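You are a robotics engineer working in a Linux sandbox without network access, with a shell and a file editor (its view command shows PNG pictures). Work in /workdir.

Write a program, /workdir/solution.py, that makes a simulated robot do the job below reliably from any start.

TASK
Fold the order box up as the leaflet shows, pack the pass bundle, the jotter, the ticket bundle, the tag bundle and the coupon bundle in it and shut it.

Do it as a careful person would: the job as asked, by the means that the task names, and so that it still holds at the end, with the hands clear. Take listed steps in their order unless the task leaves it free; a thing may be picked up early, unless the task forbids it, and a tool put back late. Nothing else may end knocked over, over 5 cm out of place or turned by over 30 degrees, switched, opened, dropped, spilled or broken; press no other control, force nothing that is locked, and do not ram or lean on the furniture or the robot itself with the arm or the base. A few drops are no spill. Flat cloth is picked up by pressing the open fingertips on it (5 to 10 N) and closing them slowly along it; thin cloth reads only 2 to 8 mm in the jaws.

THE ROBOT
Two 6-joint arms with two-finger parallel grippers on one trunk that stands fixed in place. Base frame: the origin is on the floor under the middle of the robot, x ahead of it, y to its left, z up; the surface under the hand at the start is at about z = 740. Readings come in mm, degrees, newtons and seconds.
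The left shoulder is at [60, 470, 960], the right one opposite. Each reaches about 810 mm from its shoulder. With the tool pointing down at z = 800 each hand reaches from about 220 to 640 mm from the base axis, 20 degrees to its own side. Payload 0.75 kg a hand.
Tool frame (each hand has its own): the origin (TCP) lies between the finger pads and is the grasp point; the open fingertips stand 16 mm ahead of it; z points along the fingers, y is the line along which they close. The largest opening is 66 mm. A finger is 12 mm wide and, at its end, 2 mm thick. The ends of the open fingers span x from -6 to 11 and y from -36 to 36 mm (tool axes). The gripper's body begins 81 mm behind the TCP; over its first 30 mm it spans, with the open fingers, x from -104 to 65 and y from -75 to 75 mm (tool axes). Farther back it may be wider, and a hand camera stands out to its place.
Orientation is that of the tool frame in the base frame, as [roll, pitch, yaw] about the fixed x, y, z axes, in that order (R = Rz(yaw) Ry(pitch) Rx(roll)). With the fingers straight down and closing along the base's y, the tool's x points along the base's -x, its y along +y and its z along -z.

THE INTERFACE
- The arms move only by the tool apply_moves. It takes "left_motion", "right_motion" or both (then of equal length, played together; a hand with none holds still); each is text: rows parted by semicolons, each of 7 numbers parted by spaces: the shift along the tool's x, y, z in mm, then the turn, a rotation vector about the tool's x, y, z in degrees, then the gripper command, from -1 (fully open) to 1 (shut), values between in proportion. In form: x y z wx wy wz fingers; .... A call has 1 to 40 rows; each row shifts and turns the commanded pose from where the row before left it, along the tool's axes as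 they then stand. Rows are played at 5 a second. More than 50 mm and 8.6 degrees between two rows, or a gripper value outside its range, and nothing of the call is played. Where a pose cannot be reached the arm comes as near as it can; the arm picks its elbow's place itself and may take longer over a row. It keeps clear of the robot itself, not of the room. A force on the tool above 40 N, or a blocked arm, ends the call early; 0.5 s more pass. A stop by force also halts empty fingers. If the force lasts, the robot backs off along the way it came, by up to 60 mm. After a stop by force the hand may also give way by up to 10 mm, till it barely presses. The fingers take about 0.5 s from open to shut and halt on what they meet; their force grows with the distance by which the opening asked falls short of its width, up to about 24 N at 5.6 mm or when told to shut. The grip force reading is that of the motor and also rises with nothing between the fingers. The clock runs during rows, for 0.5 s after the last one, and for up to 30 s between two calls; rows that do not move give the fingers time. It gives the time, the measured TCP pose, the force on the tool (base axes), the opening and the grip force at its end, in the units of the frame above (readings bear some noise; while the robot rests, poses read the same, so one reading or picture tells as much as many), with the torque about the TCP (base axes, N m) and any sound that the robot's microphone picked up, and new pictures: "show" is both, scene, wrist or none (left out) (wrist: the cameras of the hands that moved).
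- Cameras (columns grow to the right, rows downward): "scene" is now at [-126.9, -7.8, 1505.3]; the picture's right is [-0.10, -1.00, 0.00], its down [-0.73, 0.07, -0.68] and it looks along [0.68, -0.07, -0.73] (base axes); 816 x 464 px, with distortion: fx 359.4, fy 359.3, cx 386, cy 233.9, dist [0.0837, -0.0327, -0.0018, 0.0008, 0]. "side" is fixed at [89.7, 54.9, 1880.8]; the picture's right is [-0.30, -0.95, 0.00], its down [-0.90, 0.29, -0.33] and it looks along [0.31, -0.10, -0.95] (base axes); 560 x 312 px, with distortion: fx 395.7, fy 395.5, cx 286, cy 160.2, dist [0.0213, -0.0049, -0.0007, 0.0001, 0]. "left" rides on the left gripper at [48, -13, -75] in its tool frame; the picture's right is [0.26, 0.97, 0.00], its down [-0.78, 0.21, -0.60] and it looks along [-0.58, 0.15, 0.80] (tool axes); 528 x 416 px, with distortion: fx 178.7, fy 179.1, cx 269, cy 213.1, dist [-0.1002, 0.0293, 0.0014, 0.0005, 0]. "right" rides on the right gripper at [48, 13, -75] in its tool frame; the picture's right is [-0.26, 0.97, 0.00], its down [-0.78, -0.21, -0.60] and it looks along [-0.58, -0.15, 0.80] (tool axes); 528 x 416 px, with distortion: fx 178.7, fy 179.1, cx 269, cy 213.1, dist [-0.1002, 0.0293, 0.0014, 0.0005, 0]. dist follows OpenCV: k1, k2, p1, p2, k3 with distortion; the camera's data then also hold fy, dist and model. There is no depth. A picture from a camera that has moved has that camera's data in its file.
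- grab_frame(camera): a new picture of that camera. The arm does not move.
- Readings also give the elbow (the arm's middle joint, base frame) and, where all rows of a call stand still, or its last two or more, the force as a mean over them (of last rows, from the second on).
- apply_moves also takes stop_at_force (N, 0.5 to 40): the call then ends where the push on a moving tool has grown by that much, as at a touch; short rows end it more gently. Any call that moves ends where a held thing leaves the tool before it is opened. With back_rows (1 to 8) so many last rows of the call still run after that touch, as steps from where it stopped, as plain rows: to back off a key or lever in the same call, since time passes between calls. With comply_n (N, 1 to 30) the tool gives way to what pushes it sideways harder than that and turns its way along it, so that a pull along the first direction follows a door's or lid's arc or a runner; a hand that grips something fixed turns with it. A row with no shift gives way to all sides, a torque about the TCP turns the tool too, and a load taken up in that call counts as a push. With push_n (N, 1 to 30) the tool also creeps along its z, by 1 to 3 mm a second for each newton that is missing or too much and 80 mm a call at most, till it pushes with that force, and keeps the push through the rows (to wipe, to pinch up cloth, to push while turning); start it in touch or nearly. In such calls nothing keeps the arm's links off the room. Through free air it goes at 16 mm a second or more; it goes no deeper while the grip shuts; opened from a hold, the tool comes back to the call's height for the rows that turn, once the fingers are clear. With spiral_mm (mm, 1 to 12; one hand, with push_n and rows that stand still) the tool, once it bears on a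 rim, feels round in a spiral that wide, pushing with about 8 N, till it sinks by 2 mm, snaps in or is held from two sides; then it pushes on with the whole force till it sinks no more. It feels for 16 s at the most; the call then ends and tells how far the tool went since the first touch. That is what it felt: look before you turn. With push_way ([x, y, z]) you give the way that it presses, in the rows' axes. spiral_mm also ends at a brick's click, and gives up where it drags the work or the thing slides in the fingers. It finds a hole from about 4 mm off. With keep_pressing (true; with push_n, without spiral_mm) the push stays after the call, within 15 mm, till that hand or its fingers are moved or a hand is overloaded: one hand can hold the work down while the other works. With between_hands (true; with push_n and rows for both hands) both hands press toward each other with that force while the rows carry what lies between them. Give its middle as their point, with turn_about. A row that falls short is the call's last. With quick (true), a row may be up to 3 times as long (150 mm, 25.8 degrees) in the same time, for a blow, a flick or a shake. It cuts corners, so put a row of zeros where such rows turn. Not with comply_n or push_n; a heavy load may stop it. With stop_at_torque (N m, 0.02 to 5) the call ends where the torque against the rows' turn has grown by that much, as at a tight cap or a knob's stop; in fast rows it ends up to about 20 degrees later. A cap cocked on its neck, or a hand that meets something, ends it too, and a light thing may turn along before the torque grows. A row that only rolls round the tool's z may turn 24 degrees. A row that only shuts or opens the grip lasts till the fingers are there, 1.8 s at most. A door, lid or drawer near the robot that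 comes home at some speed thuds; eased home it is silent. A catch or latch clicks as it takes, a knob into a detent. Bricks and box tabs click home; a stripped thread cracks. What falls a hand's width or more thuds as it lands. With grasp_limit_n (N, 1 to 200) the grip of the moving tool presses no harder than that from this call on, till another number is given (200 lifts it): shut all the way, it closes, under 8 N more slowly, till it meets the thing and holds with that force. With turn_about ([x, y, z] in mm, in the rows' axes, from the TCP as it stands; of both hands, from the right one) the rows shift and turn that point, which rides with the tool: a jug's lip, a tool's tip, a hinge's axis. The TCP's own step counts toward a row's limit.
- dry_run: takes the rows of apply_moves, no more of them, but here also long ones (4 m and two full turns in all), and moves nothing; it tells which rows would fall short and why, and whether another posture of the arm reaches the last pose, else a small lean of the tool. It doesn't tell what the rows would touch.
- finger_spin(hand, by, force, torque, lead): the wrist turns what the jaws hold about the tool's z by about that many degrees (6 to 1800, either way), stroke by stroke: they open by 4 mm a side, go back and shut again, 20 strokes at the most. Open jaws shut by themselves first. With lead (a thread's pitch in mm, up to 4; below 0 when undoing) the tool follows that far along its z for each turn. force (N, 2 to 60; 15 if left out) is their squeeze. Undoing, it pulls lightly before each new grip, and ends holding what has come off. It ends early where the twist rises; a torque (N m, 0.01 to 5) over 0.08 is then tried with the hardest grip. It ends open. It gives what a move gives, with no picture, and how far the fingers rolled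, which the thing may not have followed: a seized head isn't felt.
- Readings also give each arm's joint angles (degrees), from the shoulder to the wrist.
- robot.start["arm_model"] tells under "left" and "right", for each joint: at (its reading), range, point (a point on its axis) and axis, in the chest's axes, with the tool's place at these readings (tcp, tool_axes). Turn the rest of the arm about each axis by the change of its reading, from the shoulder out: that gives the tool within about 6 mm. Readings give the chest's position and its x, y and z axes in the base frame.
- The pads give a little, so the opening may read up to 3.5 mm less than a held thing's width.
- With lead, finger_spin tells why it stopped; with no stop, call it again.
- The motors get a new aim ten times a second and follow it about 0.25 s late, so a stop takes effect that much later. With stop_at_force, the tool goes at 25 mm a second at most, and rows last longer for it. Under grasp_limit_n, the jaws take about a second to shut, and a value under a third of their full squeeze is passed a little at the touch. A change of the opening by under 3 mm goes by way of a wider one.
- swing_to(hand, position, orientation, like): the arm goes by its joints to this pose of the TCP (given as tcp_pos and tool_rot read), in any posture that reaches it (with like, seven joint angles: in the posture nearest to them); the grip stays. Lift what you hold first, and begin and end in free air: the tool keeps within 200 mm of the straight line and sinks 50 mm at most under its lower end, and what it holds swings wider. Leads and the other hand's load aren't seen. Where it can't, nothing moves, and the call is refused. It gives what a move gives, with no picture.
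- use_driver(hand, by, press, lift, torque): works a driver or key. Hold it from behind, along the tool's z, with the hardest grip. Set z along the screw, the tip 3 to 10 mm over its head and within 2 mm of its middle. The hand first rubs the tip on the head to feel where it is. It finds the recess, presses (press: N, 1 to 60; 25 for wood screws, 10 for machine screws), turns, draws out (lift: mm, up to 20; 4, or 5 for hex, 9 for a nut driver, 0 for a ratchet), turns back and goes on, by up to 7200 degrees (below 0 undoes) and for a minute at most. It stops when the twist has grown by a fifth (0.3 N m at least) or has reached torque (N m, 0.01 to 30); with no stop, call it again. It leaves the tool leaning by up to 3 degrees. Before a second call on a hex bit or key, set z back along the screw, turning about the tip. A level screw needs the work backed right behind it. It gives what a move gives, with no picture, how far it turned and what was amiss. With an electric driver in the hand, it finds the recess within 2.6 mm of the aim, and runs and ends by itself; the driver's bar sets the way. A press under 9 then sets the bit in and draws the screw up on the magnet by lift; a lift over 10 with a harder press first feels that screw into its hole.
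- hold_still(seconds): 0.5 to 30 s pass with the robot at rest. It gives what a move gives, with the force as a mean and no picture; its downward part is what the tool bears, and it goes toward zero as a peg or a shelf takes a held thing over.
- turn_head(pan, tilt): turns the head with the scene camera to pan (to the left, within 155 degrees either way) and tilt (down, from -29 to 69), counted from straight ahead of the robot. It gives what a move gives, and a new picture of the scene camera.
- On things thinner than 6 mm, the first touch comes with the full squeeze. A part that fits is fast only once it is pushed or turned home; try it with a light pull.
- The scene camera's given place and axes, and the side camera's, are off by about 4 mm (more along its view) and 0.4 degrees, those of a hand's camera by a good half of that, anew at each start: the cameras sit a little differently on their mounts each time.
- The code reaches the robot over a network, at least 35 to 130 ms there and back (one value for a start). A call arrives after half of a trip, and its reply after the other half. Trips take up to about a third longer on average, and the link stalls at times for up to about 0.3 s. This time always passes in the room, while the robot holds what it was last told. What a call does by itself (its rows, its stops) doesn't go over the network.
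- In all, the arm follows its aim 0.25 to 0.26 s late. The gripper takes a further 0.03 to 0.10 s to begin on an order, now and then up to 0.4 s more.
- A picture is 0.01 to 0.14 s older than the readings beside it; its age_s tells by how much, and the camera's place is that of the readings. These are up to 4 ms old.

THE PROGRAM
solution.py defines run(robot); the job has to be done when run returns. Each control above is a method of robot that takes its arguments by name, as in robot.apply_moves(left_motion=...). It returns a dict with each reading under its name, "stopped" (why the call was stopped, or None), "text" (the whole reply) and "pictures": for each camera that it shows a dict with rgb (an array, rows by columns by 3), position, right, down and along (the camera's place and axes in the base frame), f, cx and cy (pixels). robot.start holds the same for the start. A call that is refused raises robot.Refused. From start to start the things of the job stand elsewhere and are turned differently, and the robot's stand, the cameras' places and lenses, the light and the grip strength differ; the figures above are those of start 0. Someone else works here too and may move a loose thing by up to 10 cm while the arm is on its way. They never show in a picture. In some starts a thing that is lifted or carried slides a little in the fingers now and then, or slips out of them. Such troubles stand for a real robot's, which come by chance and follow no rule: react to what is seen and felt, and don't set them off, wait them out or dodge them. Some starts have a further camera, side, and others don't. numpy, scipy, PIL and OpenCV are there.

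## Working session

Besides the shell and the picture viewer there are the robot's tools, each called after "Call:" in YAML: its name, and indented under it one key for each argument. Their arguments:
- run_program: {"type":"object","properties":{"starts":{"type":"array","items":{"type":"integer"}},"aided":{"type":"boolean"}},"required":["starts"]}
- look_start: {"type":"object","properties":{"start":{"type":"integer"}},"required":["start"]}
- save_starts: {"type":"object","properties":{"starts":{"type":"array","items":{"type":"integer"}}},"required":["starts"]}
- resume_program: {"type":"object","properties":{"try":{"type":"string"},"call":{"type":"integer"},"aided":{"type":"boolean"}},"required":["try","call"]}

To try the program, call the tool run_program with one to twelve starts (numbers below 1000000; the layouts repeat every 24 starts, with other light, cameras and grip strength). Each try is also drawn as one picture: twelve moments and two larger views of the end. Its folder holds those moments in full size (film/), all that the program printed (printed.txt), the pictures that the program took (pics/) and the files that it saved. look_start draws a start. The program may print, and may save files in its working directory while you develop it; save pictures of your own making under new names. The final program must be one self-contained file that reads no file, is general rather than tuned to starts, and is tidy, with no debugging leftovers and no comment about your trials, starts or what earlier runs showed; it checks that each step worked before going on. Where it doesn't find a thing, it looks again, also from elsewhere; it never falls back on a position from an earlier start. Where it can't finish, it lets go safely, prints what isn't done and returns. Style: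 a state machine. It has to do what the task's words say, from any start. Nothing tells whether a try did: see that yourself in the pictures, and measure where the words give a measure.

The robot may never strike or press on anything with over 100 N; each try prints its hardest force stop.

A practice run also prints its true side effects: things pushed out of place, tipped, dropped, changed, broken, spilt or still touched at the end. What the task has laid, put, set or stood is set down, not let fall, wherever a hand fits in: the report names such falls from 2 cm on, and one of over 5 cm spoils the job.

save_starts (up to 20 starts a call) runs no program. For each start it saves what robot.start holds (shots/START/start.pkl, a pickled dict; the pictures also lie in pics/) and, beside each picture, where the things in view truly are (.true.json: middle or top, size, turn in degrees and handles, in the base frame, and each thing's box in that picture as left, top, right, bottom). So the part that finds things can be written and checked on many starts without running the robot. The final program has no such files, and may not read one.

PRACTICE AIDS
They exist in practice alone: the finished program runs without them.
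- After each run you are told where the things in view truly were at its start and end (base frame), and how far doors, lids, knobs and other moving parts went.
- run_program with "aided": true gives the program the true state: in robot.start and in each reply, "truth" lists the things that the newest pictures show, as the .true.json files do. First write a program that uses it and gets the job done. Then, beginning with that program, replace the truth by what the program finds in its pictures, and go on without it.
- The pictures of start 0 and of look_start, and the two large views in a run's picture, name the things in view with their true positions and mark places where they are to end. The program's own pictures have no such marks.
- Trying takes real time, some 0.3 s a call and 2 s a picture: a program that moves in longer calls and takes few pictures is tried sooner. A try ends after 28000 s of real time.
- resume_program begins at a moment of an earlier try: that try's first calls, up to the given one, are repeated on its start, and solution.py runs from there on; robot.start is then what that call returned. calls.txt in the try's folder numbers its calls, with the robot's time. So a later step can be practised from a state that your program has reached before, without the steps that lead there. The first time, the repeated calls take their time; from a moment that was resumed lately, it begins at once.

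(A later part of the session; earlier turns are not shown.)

```bash
cd /workdir && ls . src dev && wc -l src/* && cat dev/final.py && cat src/0_head.txt && cat src/i_job.py src/h_lid.py
```

```text
.:
dev
pics
runs
shots
solution.py
src
start0

dev:
b.py
base.py
bt.py
e1.py
e10.py
e11.py
e12.py
e13.py
e14.py
e15.py
e16.py
e17.py
e18.py
e19.py
e2.py
e20.py
e21.py
e22.py
e23.py
e24.py
e3.py
e4.py
e5.py
e6.py
e7.py
e8.py
e9.py
f.sh
fake.py
final.py
fit1.py
fit2.pkl
fit2.py
fit3.py
fit4.py
fit5.py
fit6.py
fit7.py
full.py
g.sh
harness.py
kin.py
l.py
m.py
mosaic.py
o.sh
off.py
old_e_steps.py
p1.py
part.py
ps.py
q.sh
r.sh
s.sh
src_055
src_056
src_059
src_065
src_068
src_069
src_old
sub.py
t1.py
t10.py
t11.py
t12.py
t13.py
t14.py
t15.py
t16.py
t17.py
t18.py
t19.py
t2.py
t20.py
t21.py
t3.py
t4.py
t5.py
t6.py
t7.py
t8.py
t9.py
u.py
v.py
w.py

src:
0_head.txt
a_geom.py
b_box.py
c_vision.py
c_wbundles.py
d_arm.py
e_plan.py
f_steps.py
g_fold.py
g_pack.py
h_lid.py
i_job.py
    6 src/0_head.txt
  104 src/a_geom.py
  100 src/b_box.py
  288 src/c_vision.py
   81 src/c_wbundles.py
  200 src/d_arm.py
  158 src/e_plan.py
  197 src/f_steps.py
  318 src/g_fold.py
  287 src/g_pack.py
  130 src/h_lid.py
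  161 src/i_job.py
 2030 total
#!/usr/bin/env python3
"build the tidy solution"
import glob,re,sys
src=open('/workdir/src/0_head.txt').read()+'\n'.join(open(f).read().strip('\n')+'\n\n' for f in sorted(glob.glob('/workdir/src/[a-y]_*.py')))
src='\n'.join(l for l in src.split('\n') if not re.match(r'\s*(say|probe|mark)\(',l)).rstrip('\n')+'\n'
compile(src,'solution.py','exec')
open(sys.argv[1] if len(sys.argv)>1 else '/workdir/solution.py','w').write(src)
print(len(src.split('\n')),'lines')
"""Fold the order box up, pack the five bundles in it and shut it.

A model of the box (its place and fourteen creases) is fitted to the camera pictures, together with
the errors of the arms and cameras. A state machine (Job) works through the stages: it brings the box
to where the hands can reach it, does one step, looks at the result and repeats the step if need be.
"""
# -------------------------------------------------------- the state machine

SIDES_PLACE, EARS_PLACE, WINGS_PLACE = vec(412, 35, 0), vec(395, 5, 0), vec(412, 28, 0)
PACKING_PLACE, SHUTTING_PLACE = vec(355, 0, 85), vec(410, 10, 5)

# A stage has a place for the box, a test of what has been seen, and a step that is repeated till the test holds.
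Stage = namedtuple("Stage", "title place focus done step tries")


def fold_stage(title, name, place, focus=0):
    def step(rig):
        (fold_over if raised(rig, name) > max(12 - 3 * rig.pinches, 3) else pinch_up)(rig, name)
    return Stage(title, place, focus, lambda rig: raised(rig, name) > FOLDS[name].least, step, 10)


def ear_stage(title, name):
    return Stage(title, EARS_PLACE, 0, lambda rig: name in rig.peaks, lambda rig: turn_ear(rig, name), 6)


def front_stage():
    def step(rig):
        (lock_front if rig.estimate.angle("front") > 17 else lift_front)(rig)

    def done(rig):
        locked = rig.estimate.angle("front") > UPRIGHT and rig.clicks >= 2
        if locked:
            rig.estimate.take(rig.estimate.supposing(FRONT_SHUT)).settle()
        return locked
    return Stage("lock the front wall", EARS_PLACE, 0, done, step, 8)


def pack_stage(name):
    def done(rig):
        bundle, target = rig.bundles.get(name), berth(rig, name)
        x, y, yaw = (bundle.place - target.place) @ box_axes(rig) if bundle else (99, 99, 0)
        if abs(x) < BERTHS[name][4] and abs(y) < 10 and abs(wrap(yaw, 180)) < 9:
            rig.packed.append(name)
        return name in rig.packed

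    def step(rig):
        rig.bundles.update({packed: berth(rig, packed) for packed in rig.packed})
        find_bundles(rig, [name])
        move_bundle(rig, name, berth(rig, name))
        return "decide"
    return Stage("pack the " + name, PACKING_PLACE, 0, done, step, 12)


STAGES = [
    fold_stage("raise the near side wall", ("side", NEAR), SIDES_PLACE),
    fold_stage("raise the far side wall", ("side", FAR), SIDES_PLACE),
    *[ear_stage("turn in ear %d" % number, name) for number, name in enumerate(EARS, 1)],
    fold_stage("crease the front wall's top", "top", EARS_PLACE),
    front_stage(),
    fold_stage("crease the near wing", ("wing", NEAR), WINGS_PLACE, -120),
    fold_stage("crease the far wing", ("wing", FAR), WINGS_PLACE, -120),
    fold_stage("crease the lid's flap", "flap", WINGS_PLACE, -120),
    Stage("raise the back wall", WINGS_PLACE, -60, lambda rig: rig.estimate.angle("back") > 36,
          lambda rig: (push_back_up if lid_slope(rig) > 18 else lift_lid)(rig), 6),
    *[pack_stage(name) for name in BUNDLES],
    Stage("shut the lid", SHUTTING_PLACE, 0, lambda rig: lid_slope(rig) > 177,
          lambda rig: (press_lid if lid_slope(rig) > 168 else shut_lid)(rig), 5),
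]


class Job:
    """Each state is a method that gives the name of the next state; trouble leads to "recover"."""

    def __init__(self, rig):
        self.rig = rig
        self.stages = list(STAGES)
        self.calibrated = False
        self.tries = Counter()
        self.trouble = None

    def run(self, state="survey"):
        while state != "end":
            try:
                state = getattr(self, state)()
            except Exception as trouble:
                say("  TROUBLE", self.rig.robot.n, state, trouble if isinstance(trouble, Trouble) else traceback.format_exc()[-700:])
                self.trouble = trouble
                state = "recover" if self.may_try("recover", 8) else "give_up"

    def may_try(self, what, limit):
        self.tries[what] += 1
        return self.tries[what] <= limit

    def survey(self):
        for hand in HANDS:
            self.rig.swing(hand, rest_pose(hand))
        search_box(self.rig)
        calibrate(self.rig)
        self.calibrated = True
        mark(self.rig, "cal", len(self.stages))
        return "decide"

    def decide(self):
        while self.stages and self.stages[0].done(self.rig):
            mark(self.rig, self.stages[0].title, len(self.stages) - 1)
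            del self.stages[0]
            self.tries.clear()
            self.trouble = None
        if not self.stages:
            return "finish"
        self.rig.focus = self.stages[0].focus
        off = abs(self.stages[0].place - self.rig.estimate.x[PLACE])
        allowed = (5, 5, 2) if isinstance(self.trouble, Cramped) else (14, 16, 5)
        return "clear" if (off > allowed).any() else "work"

    def clear(self):
        """Put a bundle that lies in the box's way aside."""
        rig = self.rig
        loose = [name for name in BUNDLES if name not in rig.packed]
        find_bundles(rig, loose)
        swept = swept_by(rig, [stage.place for stage in self.stages[:-len(BUNDLES) - 1] or self.stages[:1]])
        in_way = [name for name in loose if rig.bundles[name].distance(swept) < CLEARANCE]
        if not in_way:
            return "slide"
        if not self.may_try("clear", 20):
            return "give_up"
        move_bundle(rig, in_way[0], parking_place(rig, in_way[0], swept))
        return "clear"

    def slide(self):
        if not self.may_try("slide", 6):
            return "give_up"
        self.trouble = None
        (drag_box if lid_slope(self.rig) > 15 else slide_box)(self.rig, self.stages[0].place)
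        return "inspect"

    def work(self):
        stage = self.stages[0]
        if not self.may_try("work", stage.tries):
            return "give_up"
        return stage.step(self.rig) or "inspect"

    def inspect(self):
        inspect(self.rig)
        return "decide"

    def recover(self):
        back_off(self.rig)
        return "inspect" if self.calibrated else "survey"

    def finish(self):
        rest(self.rig)
        return "end"

    def give_up(self):
        print("Not done:", "; ".join(stage.title for stage in self.stages), "| last trouble:", self.trouble)
        say("GIVE UP")
        for way_out in (back_off, rest):
            try:
                way_out(self.rig)
            except Exception as trouble:
                print("The hands could not be taken clear:", trouble)
        return "end"


def run(robot):
    Job(Rig(robot)).run()


# --------------------------------------------------------- shutting the lid
# A step of the fingertips behind the lid: the back wall's angle, the lid's angle, the distance
# from the lid's hinge, and the forces into the lid and along it.

RAISING = [(45, 0, 160, 0, 0), (70, 0, 140, 1, 0), (88, 0, 90, 1, 0), (90, 18, 85, 3, 1)]
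SHUTTING = [(75, 0, 125, 1, 0), (90, 0, 85, 3, 0), (90, 15, 85, 3, 1), (90, 30, 80, 2, 1.5), (90, 45, 80, 2, 1.5),
            (90, 58, 80, 2, 1.5)]
SHUT = {"back": 88, "lid": 92, "flap": 88}


def lid_point(rig, back, lid, x, along, depth):
    """A point of the lid at these crease angles: so far from its hinge and so far off its inner face."""
    hinge = vec(x, -WALL_Y, CARD / 2) + rx(-back) @ vec(0, LID_Y + WALL_Y, 0)
    return box_point(rig, *(hinge + rx(-back - lid) @ vec(0, -along, depth)))


def tray_holds(rig):
    """Ways for the left hand to hold the empty tray down, clear of the lid that comes up."""
    lid = lid_spheres(rig.estimate.supposing({"back": 80, "lid": 42}))
    ways = [(cost, [at_tip(pose.tip(), pose.axes @ rz(roll), 30, 0, pose.force)])
            for cost, (pose, _) in holds(rig, "left", [(0, 0, 25), (2, 0, 35)]) for roll in (0, 180, 45, -45)]
    return [(cost + max(30 - gap_between(spheres_of(poses), lid), 0), poses) for cost, poses in ways]


def lid_lifts(rig, top=62):
    """Ways to take the near wing between the fingers and swing lid and back wall up by it."""
    box, back, lid = box_axes(rig), rig.estimate.angle("back"), rig.estimate.angle("lid")

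    def way(flip, first, last):
        def pose(angle, gap, pull=0):
            axes = box @ rx(-np.interp(angle, (0, top), (first, last))) @ pointing((flip, 0, 0))
            point = lid_point(rig, angle, lid, 1.5 - WING_X, 110, 28)
            return Pose(point - axes @ vec(3, 0, 8), axes, gap, box @ rx(-angle) @ vec(0, -pull, 0))
        return [pose(back, 40), pose(back, 0), *[pose(angle, 0, 2) for angle in np.linspace(back, top, 10)],
                pose(50, 0), pose(40, 0), pose(31, 0), pose(31, 30)]

    return [((top - last + first) / 3, way(flip, first, last))
            for flip in (1, -1) for first in (-25, -35) for last in (10, 20, 30)]


def lift_lid(rig):
    """Bend the back wall up far enough to get the fingertips under the lid."""
    ways = choose(rig, {"right": lid_lifts(rig), "left": tray_holds(rig)})
    poses = ways["right"]
    take_places(rig, ways, {"right": 45, "left": 25})
    rig.outcomes = [{"back": back, "lid": lid} for back, lid in ((20, 8), (5, 15), (0, 0))]
    rig.move({"right": poses[1:2]}, wait=2)
    if rig.reply["right_finger_gap"] < 0.8:
        raise Trouble("the fingers missed the wing")
    rig.move({"right": poses[2:-4]}, speed=10, wait=20)
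    probe(rig, ("scene",), "lid lifted")
    rig.move({"right": poses[-4:-1]}, speed=10)
    release(rig, "right", poses[-1], withdrawn(poses[-1], 60))
    let_go(rig, "left")


def lid_pushes(rig, steps):
    """Ways to come in behind the lid and follow its outer face with the fingertips through the steps still to go."""
    box, back, lid = box_axes(rig), rig.estimate.angle("back"), rig.estimate.angle("lid")
    steps = [step for step in steps[:-1] if step[0] + step[1] > back + lid] + steps[-1:]

    def way(swivel, last):
        def pose(back, lid, along, push=0, drag=0):
            axes = box @ leaning(90 - swivel * max(lid, 0) / 90, np.interp(back + lid, (105, 165), (55, last)))
            force = box @ rx(-back - lid) @ vec(0, -drag, push)
            return at_tip(lid_point(rig, back, lid, 0, along, -CARD / 2 - 4), axes, 50, 0, force)
        behind = pose(back, lid - 14, steps[0][2] + 5)
        return [withdrawn(behind, 70), behind] + [pose(*step) for step in steps]

    return [(abs(last - 30) / 10 + swivel / 20, way(swivel, last)) for swivel in (0, 15, 30) for last in (20, 30, 40)]


def push_back_up(rig):
    """Push the back wall upright against the ears and hold it there till its crease has set."""
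    ways = choose(rig, {"right": lid_pushes(rig, RAISING), "left": tray_holds(rig)}, {"back": 80, "lid": 42})
    poses = ways["right"]
    take_places(rig, ways, {"right": 0, "left": 25})
    rig.outcomes = [{"back": back, "lid": lid} for back, lid in ((46, 18), (46, 0), (20, 20))]
    rig.move({"right": poses[1:]}, speed=9)
    probe(rig, ("scene",), "lid pushed")
    upright = at_tip(lid_point(rig, 90, 0, 0, 12, -CARD / 2 - 3), poses[-1].axes, 50, 0, box_axes(rig) @ vec(0, 5, 0))
    rig.move({"right": [upright]}, speed=7, wait=10)
    probe(rig, ("scene",), "back upright")
    rig.move({"right": [upright.but(box_axes(rig) @ vec(0, -190, 40), force=(0, 0, 0))]}, speed=10)
    let_go(rig, "left")


def shut_lid(rig, tuck_at=70):
    """Push the lid over while the left hand braces the tray, tuck the flap in behind the front wall and push on."""
    box, flap = box_axes(rig), rig.estimate.angle("flap")
    steps = SHUTTING + [(90, tuck_at, 80, 2, 1.5), (90, 81, 80, 3, 1.5), (90, 90, 80, 5, 2)]
    *over, entered, home = choose(rig, {"right": lid_pushes(rig, steps)}, SHUT)["right"]

    def before(y, z):
        return at_tip(box_point(rig, 0, y, z), box @ leaning(-90, 50), 56)

    def on_flap(lid, angle, along, push):
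        axes = box @ rx(-90 - lid - angle)
        point = lid_point(rig, 90, lid, 0, LID_Y - FLAP_Y, 0) + axes @ vec(0, -along, -4)
        return at_tip(point, before(0, 0).axes, 56, 0, axes @ vec(0, 0, push))

    take_places(rig, {"right": over, "left": [before(WALL_Y + 20, 40)]}, {"right": 0})
    rig.outcomes = [SHUT, *[dict(zip(SHUT, angles)) for angles in ((88, 80, 92), (83, 60, flap), (83, 60, 0), (50, 50, flap))]]
    rig.move({"left": [before(WALL_Y + 6, 40)]}, speed=5)
    rig.move({"right": over[1:]}, speed=6)
    probe(rig, ("scene",), "lid over")
    start = min(flap - 20, 45)
    rig.move({"left": [before(125, 45), before(135, 110), on_flap(tuck_at, start, 33, 0)]}, speed=10)
    rig.move({"left": [on_flap(tuck_at, angle, 33, max(angle - flap, 0) / 10) for angle in np.linspace(start, 104, 6)]}, speed=4)
    probe(rig, ("scene",), "tucked")
    rig.move({"left": [on_flap(81, 98, 17, 5)], "right": [entered]}, speed=3)
    probe(rig, ("scene",), "entered")
    rig.move({"left": [before(115, 75)]}, speed=8)
    rig.move({"right": [home]}, speed=3, wait=2)
    say("  home", rig.shortfall("right") @ box, rig.reply["right_wrist_force"])
    probe(rig, ("scene",), "home")
    rig.move({"right": [hover(home, 0), hover(home, 90)]}, speed=8)


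def press_lid(rig):
    """Push a lid home whose flap is already in behind the front wall."""
    poses = choose(rig, {"right": lid_pushes(rig, [(90, 91, 110, 8, 2)])}, SHUT)["right"]
    take_places(rig, {"right": poses}, {"right": 0})
    rig.outcomes = [SHUT, {name: rig.estimate.angle(name) for name in SHUT}]
    rig.move({"right": poses[1:]}, speed=4, wait=2)
    rig.move({"right": [hover(poses[-1], 0), hover(poses[-1], 90)]}, speed=8)
```

```bash
cd /workdir && cat src/a_geom.py src/b_box.py src/c_vision.py
```

```text
import re
from collections import Counter, namedtuple
from itertools import product

import cv2
import numpy as np
from scipy.fft import irfft2, next_fast_len, rfft2
from scipy.ndimage import map_coordinates
from scipy.spatial.distance import cdist
from scipy.spatial.transform import Rotation

# ---------------------------------------------------------------- geometry
# Lengths are in mm, angles in degrees, forces in newtons.

HANDS = ("left", "right")
TABLE = 740.0
RAD = np.pi / 180


def vec(*values):
    return np.array(values, float)


def unit(v):
    return v / (np.linalg.norm(v, axis=-1, keepdims=True) + 1e-12)


def turn(rotvec):
    """Rotation matrix of a rotation vector."""
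    return cv2.Rodrigues(np.asarray(rotvec, float) * RAD)[0]


def rotvec(matrix):
    return Rotation.from_matrix(matrix).as_rotvec() / RAD


def rx(angle):
    return turn([angle, 0, 0])


def ry(angle):
    return turn([0, angle, 0])


def rz(angle):
    return turn([0, 0, angle])


def wrap(angle, period=360):
    return (angle + period / 2) % period - period / 2


UP = vec(0, 0, 1)
DOWN = ry(180)

# -------------------------------------------------------------- kinematics

SHOULDER = {"left": vec(60, 470, 960), "right": vec(60, -470, 960)}
UPPER_ARM, FOREARM, HAND, ELBOW_OFFSET = 305.94, 300.0, 199.7, 11.31
FINGER_TIP = 16.0
WIDEST = 66.0


def chain(hand, q):
    """TCP, tool axes, and a point on each joint's axis with its direction."""
    shoulder = SHOULDER[hand]
    waist = rz(q[0])
    elbow = shoulder + waist @ ry(q[1] + ELBOW_OFFSET)[:, 2] * UPPER_ARM
    fore = waist @ ry(q[1] + q[2])
    wrist = elbow + fore[:, 2] * FOREARM
    rolled = fore @ rz(q[3])
    tool = rolled @ ry(q[4]) @ rz(q[5])
    points = np.array([shoulder, shoulder, elbow, wrist, wrist, wrist])
    axes = np.array([UP, waist[:, 1], waist[:, 1], fore[:, 2], rolled[:, 1], tool[:, 2]])
    return wrist + tool[:, 2] * HAND, tool, points, axes


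def joint_angles(hand, position, axes):
    """Inverse kinematics with the elbow up and the wrist not flipped."""
    d = position - axes[:, 2] * HAND - SHOULDER[hand]
    span = min(np.linalg.norm(d), UPPER_ARM + FOREARM - 0.2)
    waist = np.arctan2(d[1], d[0]) / RAD
    lean = np.arctan2(np.hypot(d[0], d[1]), d[2])
    lean -= np.arccos((UPPER_ARM**2 + span**2 - FOREARM**2) / (2 * UPPER_ARM * span))
    bend = np.pi - np.arccos((UPPER_ARM**2 + FOREARM**2 - span**2) / (2 * UPPER_ARM * FOREARM))
    m = (rz(waist) @ ry((lean + bend) / RAD)).T @ axes
    wrist = vec(np.arctan2(m[1, 2], m[0, 2]), np.arccos(np.clip(m[2, 2], -1, 1)),
                np.arctan2(m[2, 1], -m[2, 0])) / RAD
    return np.r_[waist, lean / RAD - ELBOW_OFFSET, bend / RAD + ELBOW_OFFSET, wrist]


def reach_margin(hand, position, axes):
    """How far (roughly in degrees) a pose lies inside the arm's limits."""
    q = joint_angles(hand, position, axes)
    span = np.linalg.norm(position - axes[:, 2] * HAND - SHOULDER[hand])
    return min((604 - span) / 3, 70 - q[1], q[1] + 104, 178 - q[2], 126 - q[4], q[4] - 5,
               175 - abs(q[3]), 175 - abs(q[5]))


def read_pose(reply, hand):
    axes = Rotation.from_euler("xyz", reply[hand + "_tool_rot"], degrees=True).as_matrix()
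    return np.array(reply[hand + "_tcp_pos"], float), axes


# ------------------------------------------------------------ the box model
# Box frame: the origin lies on the table under the middle of the base,
# X points to the far side wall, Y to the front wall, Z up.

CARD = 3.0
SIDE_X, WALL_Y, EAR_Y, WALL_HEIGHT = 96.5, 91.5, 88.0, 51.0
TOP_Y, INNER_Y, INNER_END = 142.5, 149.2, 198.4
LID_Y, WING_X, WING_END, FLAP_Y, FLAP_END = -142.6, 91.8, 135.2, -315.7, -359.0
NEAR, FAR = -1, 1
FRONT, BACK = 1, -1


class Panel:
    """A convex piece of the blank, hinged to its parent."""

    def __init__(self, parent, hinge, outward, outline):
        self.parent = parent
        self.hinge = vec(*hinge, 0)
        self.axis = np.cross(vec(*outward, 0), UP)
        self.corners = np.array(outline, float)
        self.sides = np.roll(self.corners, -1, 0) - self.corners
        normals = unit(self.sides[:, ::-1] * [1, -1])
        self.normals = normals * np.sign(normals[0] @ (self.corners[0] - self.corners.mean(0)))
        self.limits = (self.normals * self.corners).sum(1)
        spans = [np.linspace(a, b, 2 + int((b - a) / 15)) for a, b in zip(self.corners.min(0), self.corners.max(0))]
        grid = np.stack(np.meshgrid(*spans, [0]), -1).reshape(-1, 3)
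        self.grid = grid[self.contains(grid, 4)]

    def contains(self, points, margin=0.0):
        return (points[..., :2] @ self.normals.T < self.limits + margin).all(-1)


def make_panels():
    def both(*half):
        return list(half) + [(-x, y) for x, y in half[::-1]]

    panels = {
        "base": Panel(None, (0, 0), (0, 1), both((SIDE_X, -WALL_Y), (SIDE_X, WALL_Y))),
        "front": Panel("base", (0, WALL_Y), (0, 1), both((97.5, WALL_Y), (97.5, TOP_Y))),
        "top": Panel("front", (0, TOP_Y), (0, 1), both((93.5, TOP_Y), (93.5, INNER_Y))),
        "inner": Panel("top", (0, INNER_Y), (0, 1), both((93.6, INNER_Y), (91.1, INNER_END))),
        "back": Panel("base", (0, -WALL_Y), (0, -1), both((97.5, -WALL_Y), (97.5, LID_Y))),
        "lid": Panel("back", (0, LID_Y), (0, -1), both((WING_X, LID_Y), (WING_X, FLAP_Y))),
        "flap": Panel("lid", (0, FLAP_Y), (0, -1), both((87.2, FLAP_Y), (76.2, FLAP_END))),
    }
    side = [(SIDE_X, -EAR_Y), (147.6, -EAR_Y), (147.6, EAR_Y), (SIDE_X, EAR_Y)]
    ear = [(99.6, EAR_Y), (145.7, EAR_Y), (145.7, 128.5), (135, 147.6), (99.6, 147.6)]
    wing = [(WING_X, -145), (113.8, -161.2), (127.3, -179.7), (WING_END, -197),
            (WING_END, -293.4), (WING_X, -309.7)]
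    for s in (NEAR, FAR):
        panels["side", s] = Panel("base", (s * SIDE_X, 0), (s, 0), [(s * x, y) for x, y in side])
        panels["wing", s] = Panel("lid", (s * WING_X, 0), (s, 0), [(s * x, y) for x, y in wing])
        for e in (FRONT, BACK):
            panels["ear", s, e] = Panel(("side", s), (0, e * EAR_Y), (0, e),
                                        [(s * x, e * y) for x, y in ear])
    return panels


PANELS = make_panels()
NAMES = list(PANELS)


def panel_frames(place, angles):
    """For each panel the axes and origin that carry its flat drawing into the room."""
    frames = {"base": (rz(place[2]), vec(place[0], place[1], TABLE + CARD / 2))}
    for name, angle in zip(NAMES[1:], angles):
        panel = PANELS[name]
        axes, origin = frames[panel.parent]
        folded = axes @ turn(panel.axis * angle)
        frames[name] = folded, origin + (axes - folded) @ panel.hinge
    return frames


def make_rim():
    """Points along all panels' edges: panel number, place and outward normal."""
    rim = []
    for number, panel in enumerate(PANELS.values()):
        for corner, side, normal in zip(panel.corners, panel.sides, panel.normals):
            length = np.linalg.norm(side)
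            for along in np.linspace(3, length - 3, int(length / 6) if length > 12 else 0):
                rim.append([number, *(corner + side * along / length), 0, *normal, 0])
    rim = np.array(rim)
    return rim[:, 0].astype(int), rim[:, 1:4], rim[:, 4:]


RIM_PANEL, RIM_POINT, RIM_NORMAL = make_rim()


def card_depth(frames, eye, rays):
    """Distance along each ray to the nearest panel (inf where it meets none)."""
    depth = np.full(len(rays), np.inf)
    for name, (axes, origin) in frames.items():
        start, way = (eye - origin) @ axes, rays @ axes
        for face in (-CARD / 2, CARD / 2):
            distance = (face - start[2]) / (way[:, 2] + 1e-9)
            hit = (distance > 0) & PANELS[name].contains(start + distance[:, None] * way)
            depth = np.where(hit, np.minimum(depth, distance), depth)
    return depth


# ------------------------------------------------------------------ seeing

class View:
    """One picture with its camera's data and the arms' readings."""

    def __init__(self, camera, picture, reply):
        self.camera = camera
        self.rgb = np.asarray(picture["rgb"])
        self.position = np.array(picture["position"], float)
        self.axes = np.array([picture["right"], picture["down"], picture["along"]], float).T
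        self.focal = vec(picture["f"], picture.get("fy", picture["f"]))
        self.centre = vec(picture["cx"], picture["cy"])
        self.dist = picture.get("dist", [0] * 5)
        self.tools = {hand: read_pose(reply, hand) for hand in HANDS}
        self.joints = {hand: joint_angles(hand, *self.tools[hand]) for hand in HANDS}
        self.gaps = {hand: reply[hand + "_finger_gap"] for hand in HANDS}
        smooth = cv2.GaussianBlur(self.rgb.astype(np.float32), (0, 0), 0.7)
        self.light = smooth.mean(2)
        self.warmth = (smooth[..., 0] - smooth[..., 2]) / (3 * self.light + 30)
        self.black = np.float32((self.light < 0.3 * np.percentile(self.light, 80)) & (self.warmth < 0.07))

    def project(self, pose, points):
        local = (points - pose[0]) @ pose[1]
        depth = np.maximum(local[..., 2], 1)
        x, y = local[..., 0] / depth, local[..., 1] / depth
        k1, k2, p1, p2, k3 = self.dist
        r2 = np.minimum(x * x + y * y, 5)
        scale = 1 + r2 * (k1 + r2 * (k2 + r2 * k3))
        u = x * scale + 2 * p1 * x * y + p2 * (r2 + 2 * x * x)
        v = y * scale + 2 * p2 * x * y + p1 * (r2 + 2 * y * y)
        return np.stack([u, v], -1) * self.focal + self.centre

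    def shows(self, pose, points, border=4):
        pixels = self.project(pose, points)
        size = vec(*self.light.shape[::-1])
        ahead = unit(points - pose[0]) @ pose[1][:, 2] > 0.45
        return ahead & (pixels > border).all(-1) & (pixels < size - 1 - border).all(-1)


def sample(image, pixels):
    return map_coordinates(image, [pixels[..., 1], pixels[..., 0]], order=1, mode="nearest")


def hand_spheres(gap):
    """The gripper as spheres (x, y, z, radius) in its tool frame."""
    spheres = [(0, y, -93, 24) for y in (-60, -30, 0, 30, 60)]
    spheres += [(0, 0, z, 38) for z in (-120, -155, -190)]
    spheres += [(-50, 0, -120, 24), (-84, 0, -116, 30)]
    for s in (-1, 1):
        for z in (13, 7, 0, -8, -17, -27, -38, -50, -65):
            taper = min(16 - z, 70) / 74
            spheres.append((3, s * (gap / 2 + 1 + 8 * taper), z, 5.5 + 15 * taper))
    return np.array(spheres, float)


PLACE, ANGLES = slice(0, 3), slice(3, 17)
ARM = {"left": slice(17, 26), "right": slice(26, 35)}
MOUNT = {"left": slice(35, 41), "right": slice(41, 47), "scene": slice(47, 53), "side": slice(53, 59)}
JITTER = vec(0.15, 0.15, 0.15, 0.06, 0.06, 0.06)
EDGE_NOISE, EDGE_BIAS = 0.8, 0.5


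def slot(name):
    return 2 + NAMES.index(name)


class Estimate:
    """Box place, crease angles and the errors of arms and cameras, with their covariance.

    It is kept up to date by fitting the model's outline to the card's outline in pictures.
    """

    def __init__(self):
        self.x = np.zeros(59)
        self.x[:2] = 400, 40
        spread = np.zeros(59)
        spread[PLACE] = 10, 10, 3
        spread[ANGLES] = 0.05
        for hand in HANDS:
            spread[ARM[hand]] = 1.2, 0.6, 0.6, 2.5, 2.5, 2.5, 1.5, 1.5, 1.2
            spread[MOUNT[hand]] = 1.5, 1.5, 2.5, 0.2, 0.2, 0.2
        for camera in ("scene", "side"):
            spread[MOUNT[camera]] = 3, 3, 6, 0.35, 0.35, 0.35
        self.cov = np.diag(spread**2)

    def take(self, other):
        self.x, self.cov = other.x.copy(), other.cov.copy()
        return self

    def angle(self, name):
        return self.x[slot(name)]

    def suppose(self, name, angle, spread):
        """Take a crease to be at this angle, give or take the spread."""
        i = slot(name)
        self.x[i] = angle
        self.cov[i, :] = self.cov[:, i] = 0
        self.cov[i, i] = spread**2

    def supposing(self, angles):
        """A copy in which the creases have about these angles."""
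        trial = Estimate().take(self)
        for name, angle in angles.items():
            trial.suppose(name, angle, 8)
        return trial

    def settle(self):
        """Take the creases to stay as they are."""
        for name in NAMES[1:]:
            self.suppose(name, self.angle(name), 0.05)

    def loosen(self, shift, yaw):
        """Allow for the box having slid and turned."""
        self.cov[PLACE, PLACE] += np.diag([shift**2, shift**2, yaw**2])

    def frames(self, x=None):
        x = self.x if x is None else x
        return panel_frames(x[PLACE], x[ANGLES])

    def arm(self, hand, joints, x=None):
        """Where the tool and the joints truly are at these joint readings."""
        error = (self.x if x is None else x)[ARM[hand]]
        position, axes, points, _ = chain(hand, joints + error[:6])
        return position + error[6:], axes, points + error[6:]

    def reading(self, hand, position, axes):
        """The joint readings at which the tool truly has this pose."""
        error = self.x[ARM[hand]]
        return joint_angles(hand, position - error[6:], axes) - error[:6]

    def camera(self, view, x=None, jitter=np.zeros(6)):
        x = self.x if x is None else x
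        position, axes = view.position, view.axes
        if view.camera in HANDS:
            read_position, read_axes = view.tools[view.camera]
            true_position, true_axes, _ = self.arm(view.camera, view.joints[view.camera], x)
            change = true_axes @ read_axes.T
            position, axes = true_position + change @ (position - read_position), change @ axes
        error = x[MOUNT[view.camera]] + jitter
        return position + axes @ error[:3], axes @ turn(error[3:])

    def robot_hides(self, view, eye, points, margin):
        """Which points lie behind (or in line with) a part of the robot."""
        spheres = []
        for hand in HANDS:
            position, axes, joints = self.arm(hand, view.joints[hand])
            local = hand_spheres(view.gaps[hand])
            if hand == view.camera:
                local = local[local[:, 2] > -70]
            else:
                local = np.vstack([local, (50, 0, -80, 30)])
                local[:, 3] += margin
                for a, b in (joints[1:3], joints[2:4]):
                    spheres += [(*(a + (b - a) * t), 42 + margin) for t in np.linspace(0, 1, 8)]
            spheres += list(np.c_[position + local[:, :3] @ axes.T, local[:, 3] + 1])
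        spheres = np.array(spheres)
        centres = spheres[:, :3] - eye
        along = unit(points - eye) @ centres.T
        miss = (centres**2).sum(1) - along**2
        return ((along > 0) & (miss < spheres[:, 3]**2)).any(1)

    def outline(self, view, x, jitter, reach):
        """The model's edge points that this view should show against something other than card."""
        frames = self.frames(x)
        pose = self.camera(view, x, jitter)
        axes = np.array([frames[name][0] for name in NAMES])[RIM_PANEL]
        origins = np.array([frames[name][1] for name in NAMES])[RIM_PANEL]
        carry = lambda v: np.einsum("nij,nj->ni", axes, v)
        normals, faces = carry(RIM_NORMAL), axes[:, :, 2]
        sight = unit(pose[0] - origins - carry(RIM_POINT))
        facing, edge_on = (faces * sight).sum(1), (normals * sight).sum(1)
        local = RIM_POINT - np.outer(np.sign(facing * edge_on), UP) * CARD / 2
        points = origins + carry(local)
        tangents = np.cross(faces, normals)
        outward = unit(np.cross(tangents, sight))
        outward *= np.sign((outward * normals).sum(1))[:, None]
        keep = view.shows(pose, points)
        scale = np.linalg.norm(points - pose[0], axis=1)[:, None] / view.focal[0]
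        for step in (1.5, 2 + reach / 2):
            rays = unit(points + outward * (0.7 + scale * step) - pose[0])
            keep &= np.isinf(card_depth(frames, pose[0], rays))
        keep &= ~self.robot_hides(view, pose[0], points, 4 + reach / 2)
        keep &= (points[:, 0] - 180) * (pose[0][2] - 833) > (180 - pose[0][0]) * (833 - points[:, 2])
        pixels = view.project(pose, points)
        across = unit(view.project(pose, points + tangents) - pixels)[:, ::-1] * [1, -1]
        across *= np.sign((across * (view.project(pose, points + outward) - pixels)).sum(1))[:, None]
        keep &= sample(view.black, pixels - across * 2) + sample(view.black, pixels - across * (2 + reach)) < 1.5
        return RIM_PANEL[keep], local[keep], pixels[keep], across[keep]

    @staticmethod
    def edge_offsets(view, pixels, across, reach):
        """How far out along each normal the card ends, and whether an edge was found there."""
        steps = np.arange(-reach - 1, reach + 1.01, 0.5)
        profile = sample(view.warmth, pixels[:, None] + steps[:, None] * across[:, None])
        drop = profile[:, :-4] - profile[:, 4:]
        steps = steps[2:-2]
        best = (drop * (1 - 0.4 * (steps / reach)**2)).argmax(1)
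        peak = drop[np.arange(len(best)), best]
        weight = np.maximum(drop - 0.6 * peak[:, None], 0) * (abs(steps - steps[best, None]) <= 2)
        offsets = (weight * steps).sum(1) / (weight.sum(1) + 1e-9) + EDGE_BIAS
        return offsets, (peak > 0.03) & (best > 0) & (best < len(steps) - 1)

    def fit(self, views, reaches=(8, 5, 3, 3)):
        """Fit the estimate to the views; gives the share of the outline that then matches."""
        size = len(self.x)
        total = size + 6 * len(views)
        prior = np.zeros((total, total))
        prior[:size, :size] = np.linalg.inv(self.cov)
        prior[size:, size:] = np.diag(np.tile(JITTER, len(views))**-2.0)
        mean = np.r_[self.x, np.zeros(total - size)]
        state = mean.copy()
        for reach in reaches:
            terms = [self.linearise(view, state, size + 6 * k, reach) for k, view in enumerate(views)]
            slopes, offsets, found = (np.concatenate(part) for part in zip(*terms))
            step = np.zeros(total)
            for width in (reach, reach / 2, reach / 4, max(reach / 6, 0.6)):
                misses = offsets - slopes @ step
                weights = found / (1 + (misses / width)**2)**2 / EDGE_NOISE**2
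                information = prior + slopes.T @ (slopes * weights[:, None])
                step = np.linalg.solve(information, slopes.T @ (weights * offsets) + prior @ (mean - state))
            state += step
            self.x = state[:size].copy()
        self.cov = np.linalg.inv(information)[:size, :size]
        self.hits = np.sum(found & (abs(misses) < 1.5))
        self.misses = len(found) - self.hits
        return self.hits / (len(found) + 1)

    def linearise(self, view, state, first, reach):
        """Edge offsets in one view and their slopes by the state."""
        size, own = len(self.x), slice(first, first + 6)
        panel, local, pixels, across = self.outline(view, state[:size], state[own], reach)

        def placed(s):
            frames = self.frames(s)
            axes = np.array([frames[name][0] for name in NAMES])[panel]
            return np.array([frames[name][1] for name in NAMES])[panel] + np.einsum("nij,nj->ni", axes, local)

        points, pose = placed(state), self.camera(view, state, state[own])
        parts = [PLACE, ANGLES, MOUNT[view.camera], own, ARM.get(view.camera, slice(0, 0))]
        slopes = np.zeros((len(panel), len(state)))
        for i in np.r_[tuple(parts)]:
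            nudged = state.copy()
            nudged[i] += 0.01
            if i < ANGLES.stop:
                moved = view.project(pose, placed(nudged))
            else:
                moved = view.project(self.camera(view, nudged, nudged[own]), points)
            slopes[:, i] = ((moved - pixels) * across).sum(1) / 0.01
        return (slopes, *self.edge_offsets(view, pixels, across, reach))


def top_view(estimate, view, height, xs, ys):
    """The picture redrawn on a level plane (rows along x), and where the plane is seen."""
    points = np.stack([*np.meshgrid(xs, ys, indexing="ij"), np.full((len(xs), len(ys)), height)], -1)
    pose = estimate.camera(view)
    pixels = view.project(pose, points).astype(np.float32)
    seen = view.shows(pose, points, 1)
    seen &= ~estimate.robot_hides(view, pose[0], points.reshape(-1, 3), 8).reshape(seen.shape)
    seen &= (points[..., 0] - 180) * (pose[0][2] - 833) > (180 - pose[0][0]) * (833 - height)
    return cv2.remap(view.rgb, pixels[..., 0], pixels[..., 1], cv2.INTER_LINEAR).astype(np.float32), seen


def find_box(estimate, view, yaws):
    """Place (x, y, yaw) at which the box, folded as estimated, best covers the card seen in a wide view."""
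    cell = 5.0
    xs, ys = np.arange(-200, 1100, cell), np.arange(-750, 750, cell)
    rgb, seen = top_view(estimate, view, TABLE, xs, ys)
    warmth = (rgb[..., 0] - rgb[..., 2]) / (rgb.sum(2) + 30)
    middle = seen & (abs(xs - 430) < 200)[:, None] & (abs(ys) < 450)
    table, card = np.percentile(warmth[middle], (25, 90))
    vote = np.float32((np.clip((warmth - table) / (card - table), 0, 1) * 2 - 1) * seen)
    eye, centre = estimate.camera(view)[0], estimate.x[:2]
    best = (-1, None)
    for yaw in yaws:
        inside = np.zeros((161, 161), np.uint8)
        for name, (axes, origin) in panel_frames((*centre, yaw), estimate.x[ANGLES]).items():
            rays = origin + PANELS[name].corners @ axes[:, :2].T - eye
            shadow = eye[:2] + rays[:, :2] * (TABLE - eye[2]) / rays[:, 2:]
            cv2.fillConvexPoly(inside, np.int32(((shadow - centre) / cell + 80)[:, ::-1] * 16), 1, shift=4)
        shape = np.float32(2.0 * inside - cv2.dilate(inside, np.ones((9, 9), np.uint8)))
        scores = cv2.matchTemplate(vote, shape, cv2.TM_CCORR)
        i, j = np.unravel_index(scores.argmax(), scores.shape)
        score = scores[i, j] / abs(shape).sum()
        if score > best[0]:
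            best = score, vec(xs[i + 80], ys[j + 80], wrap(yaw))
    return best[1]
```

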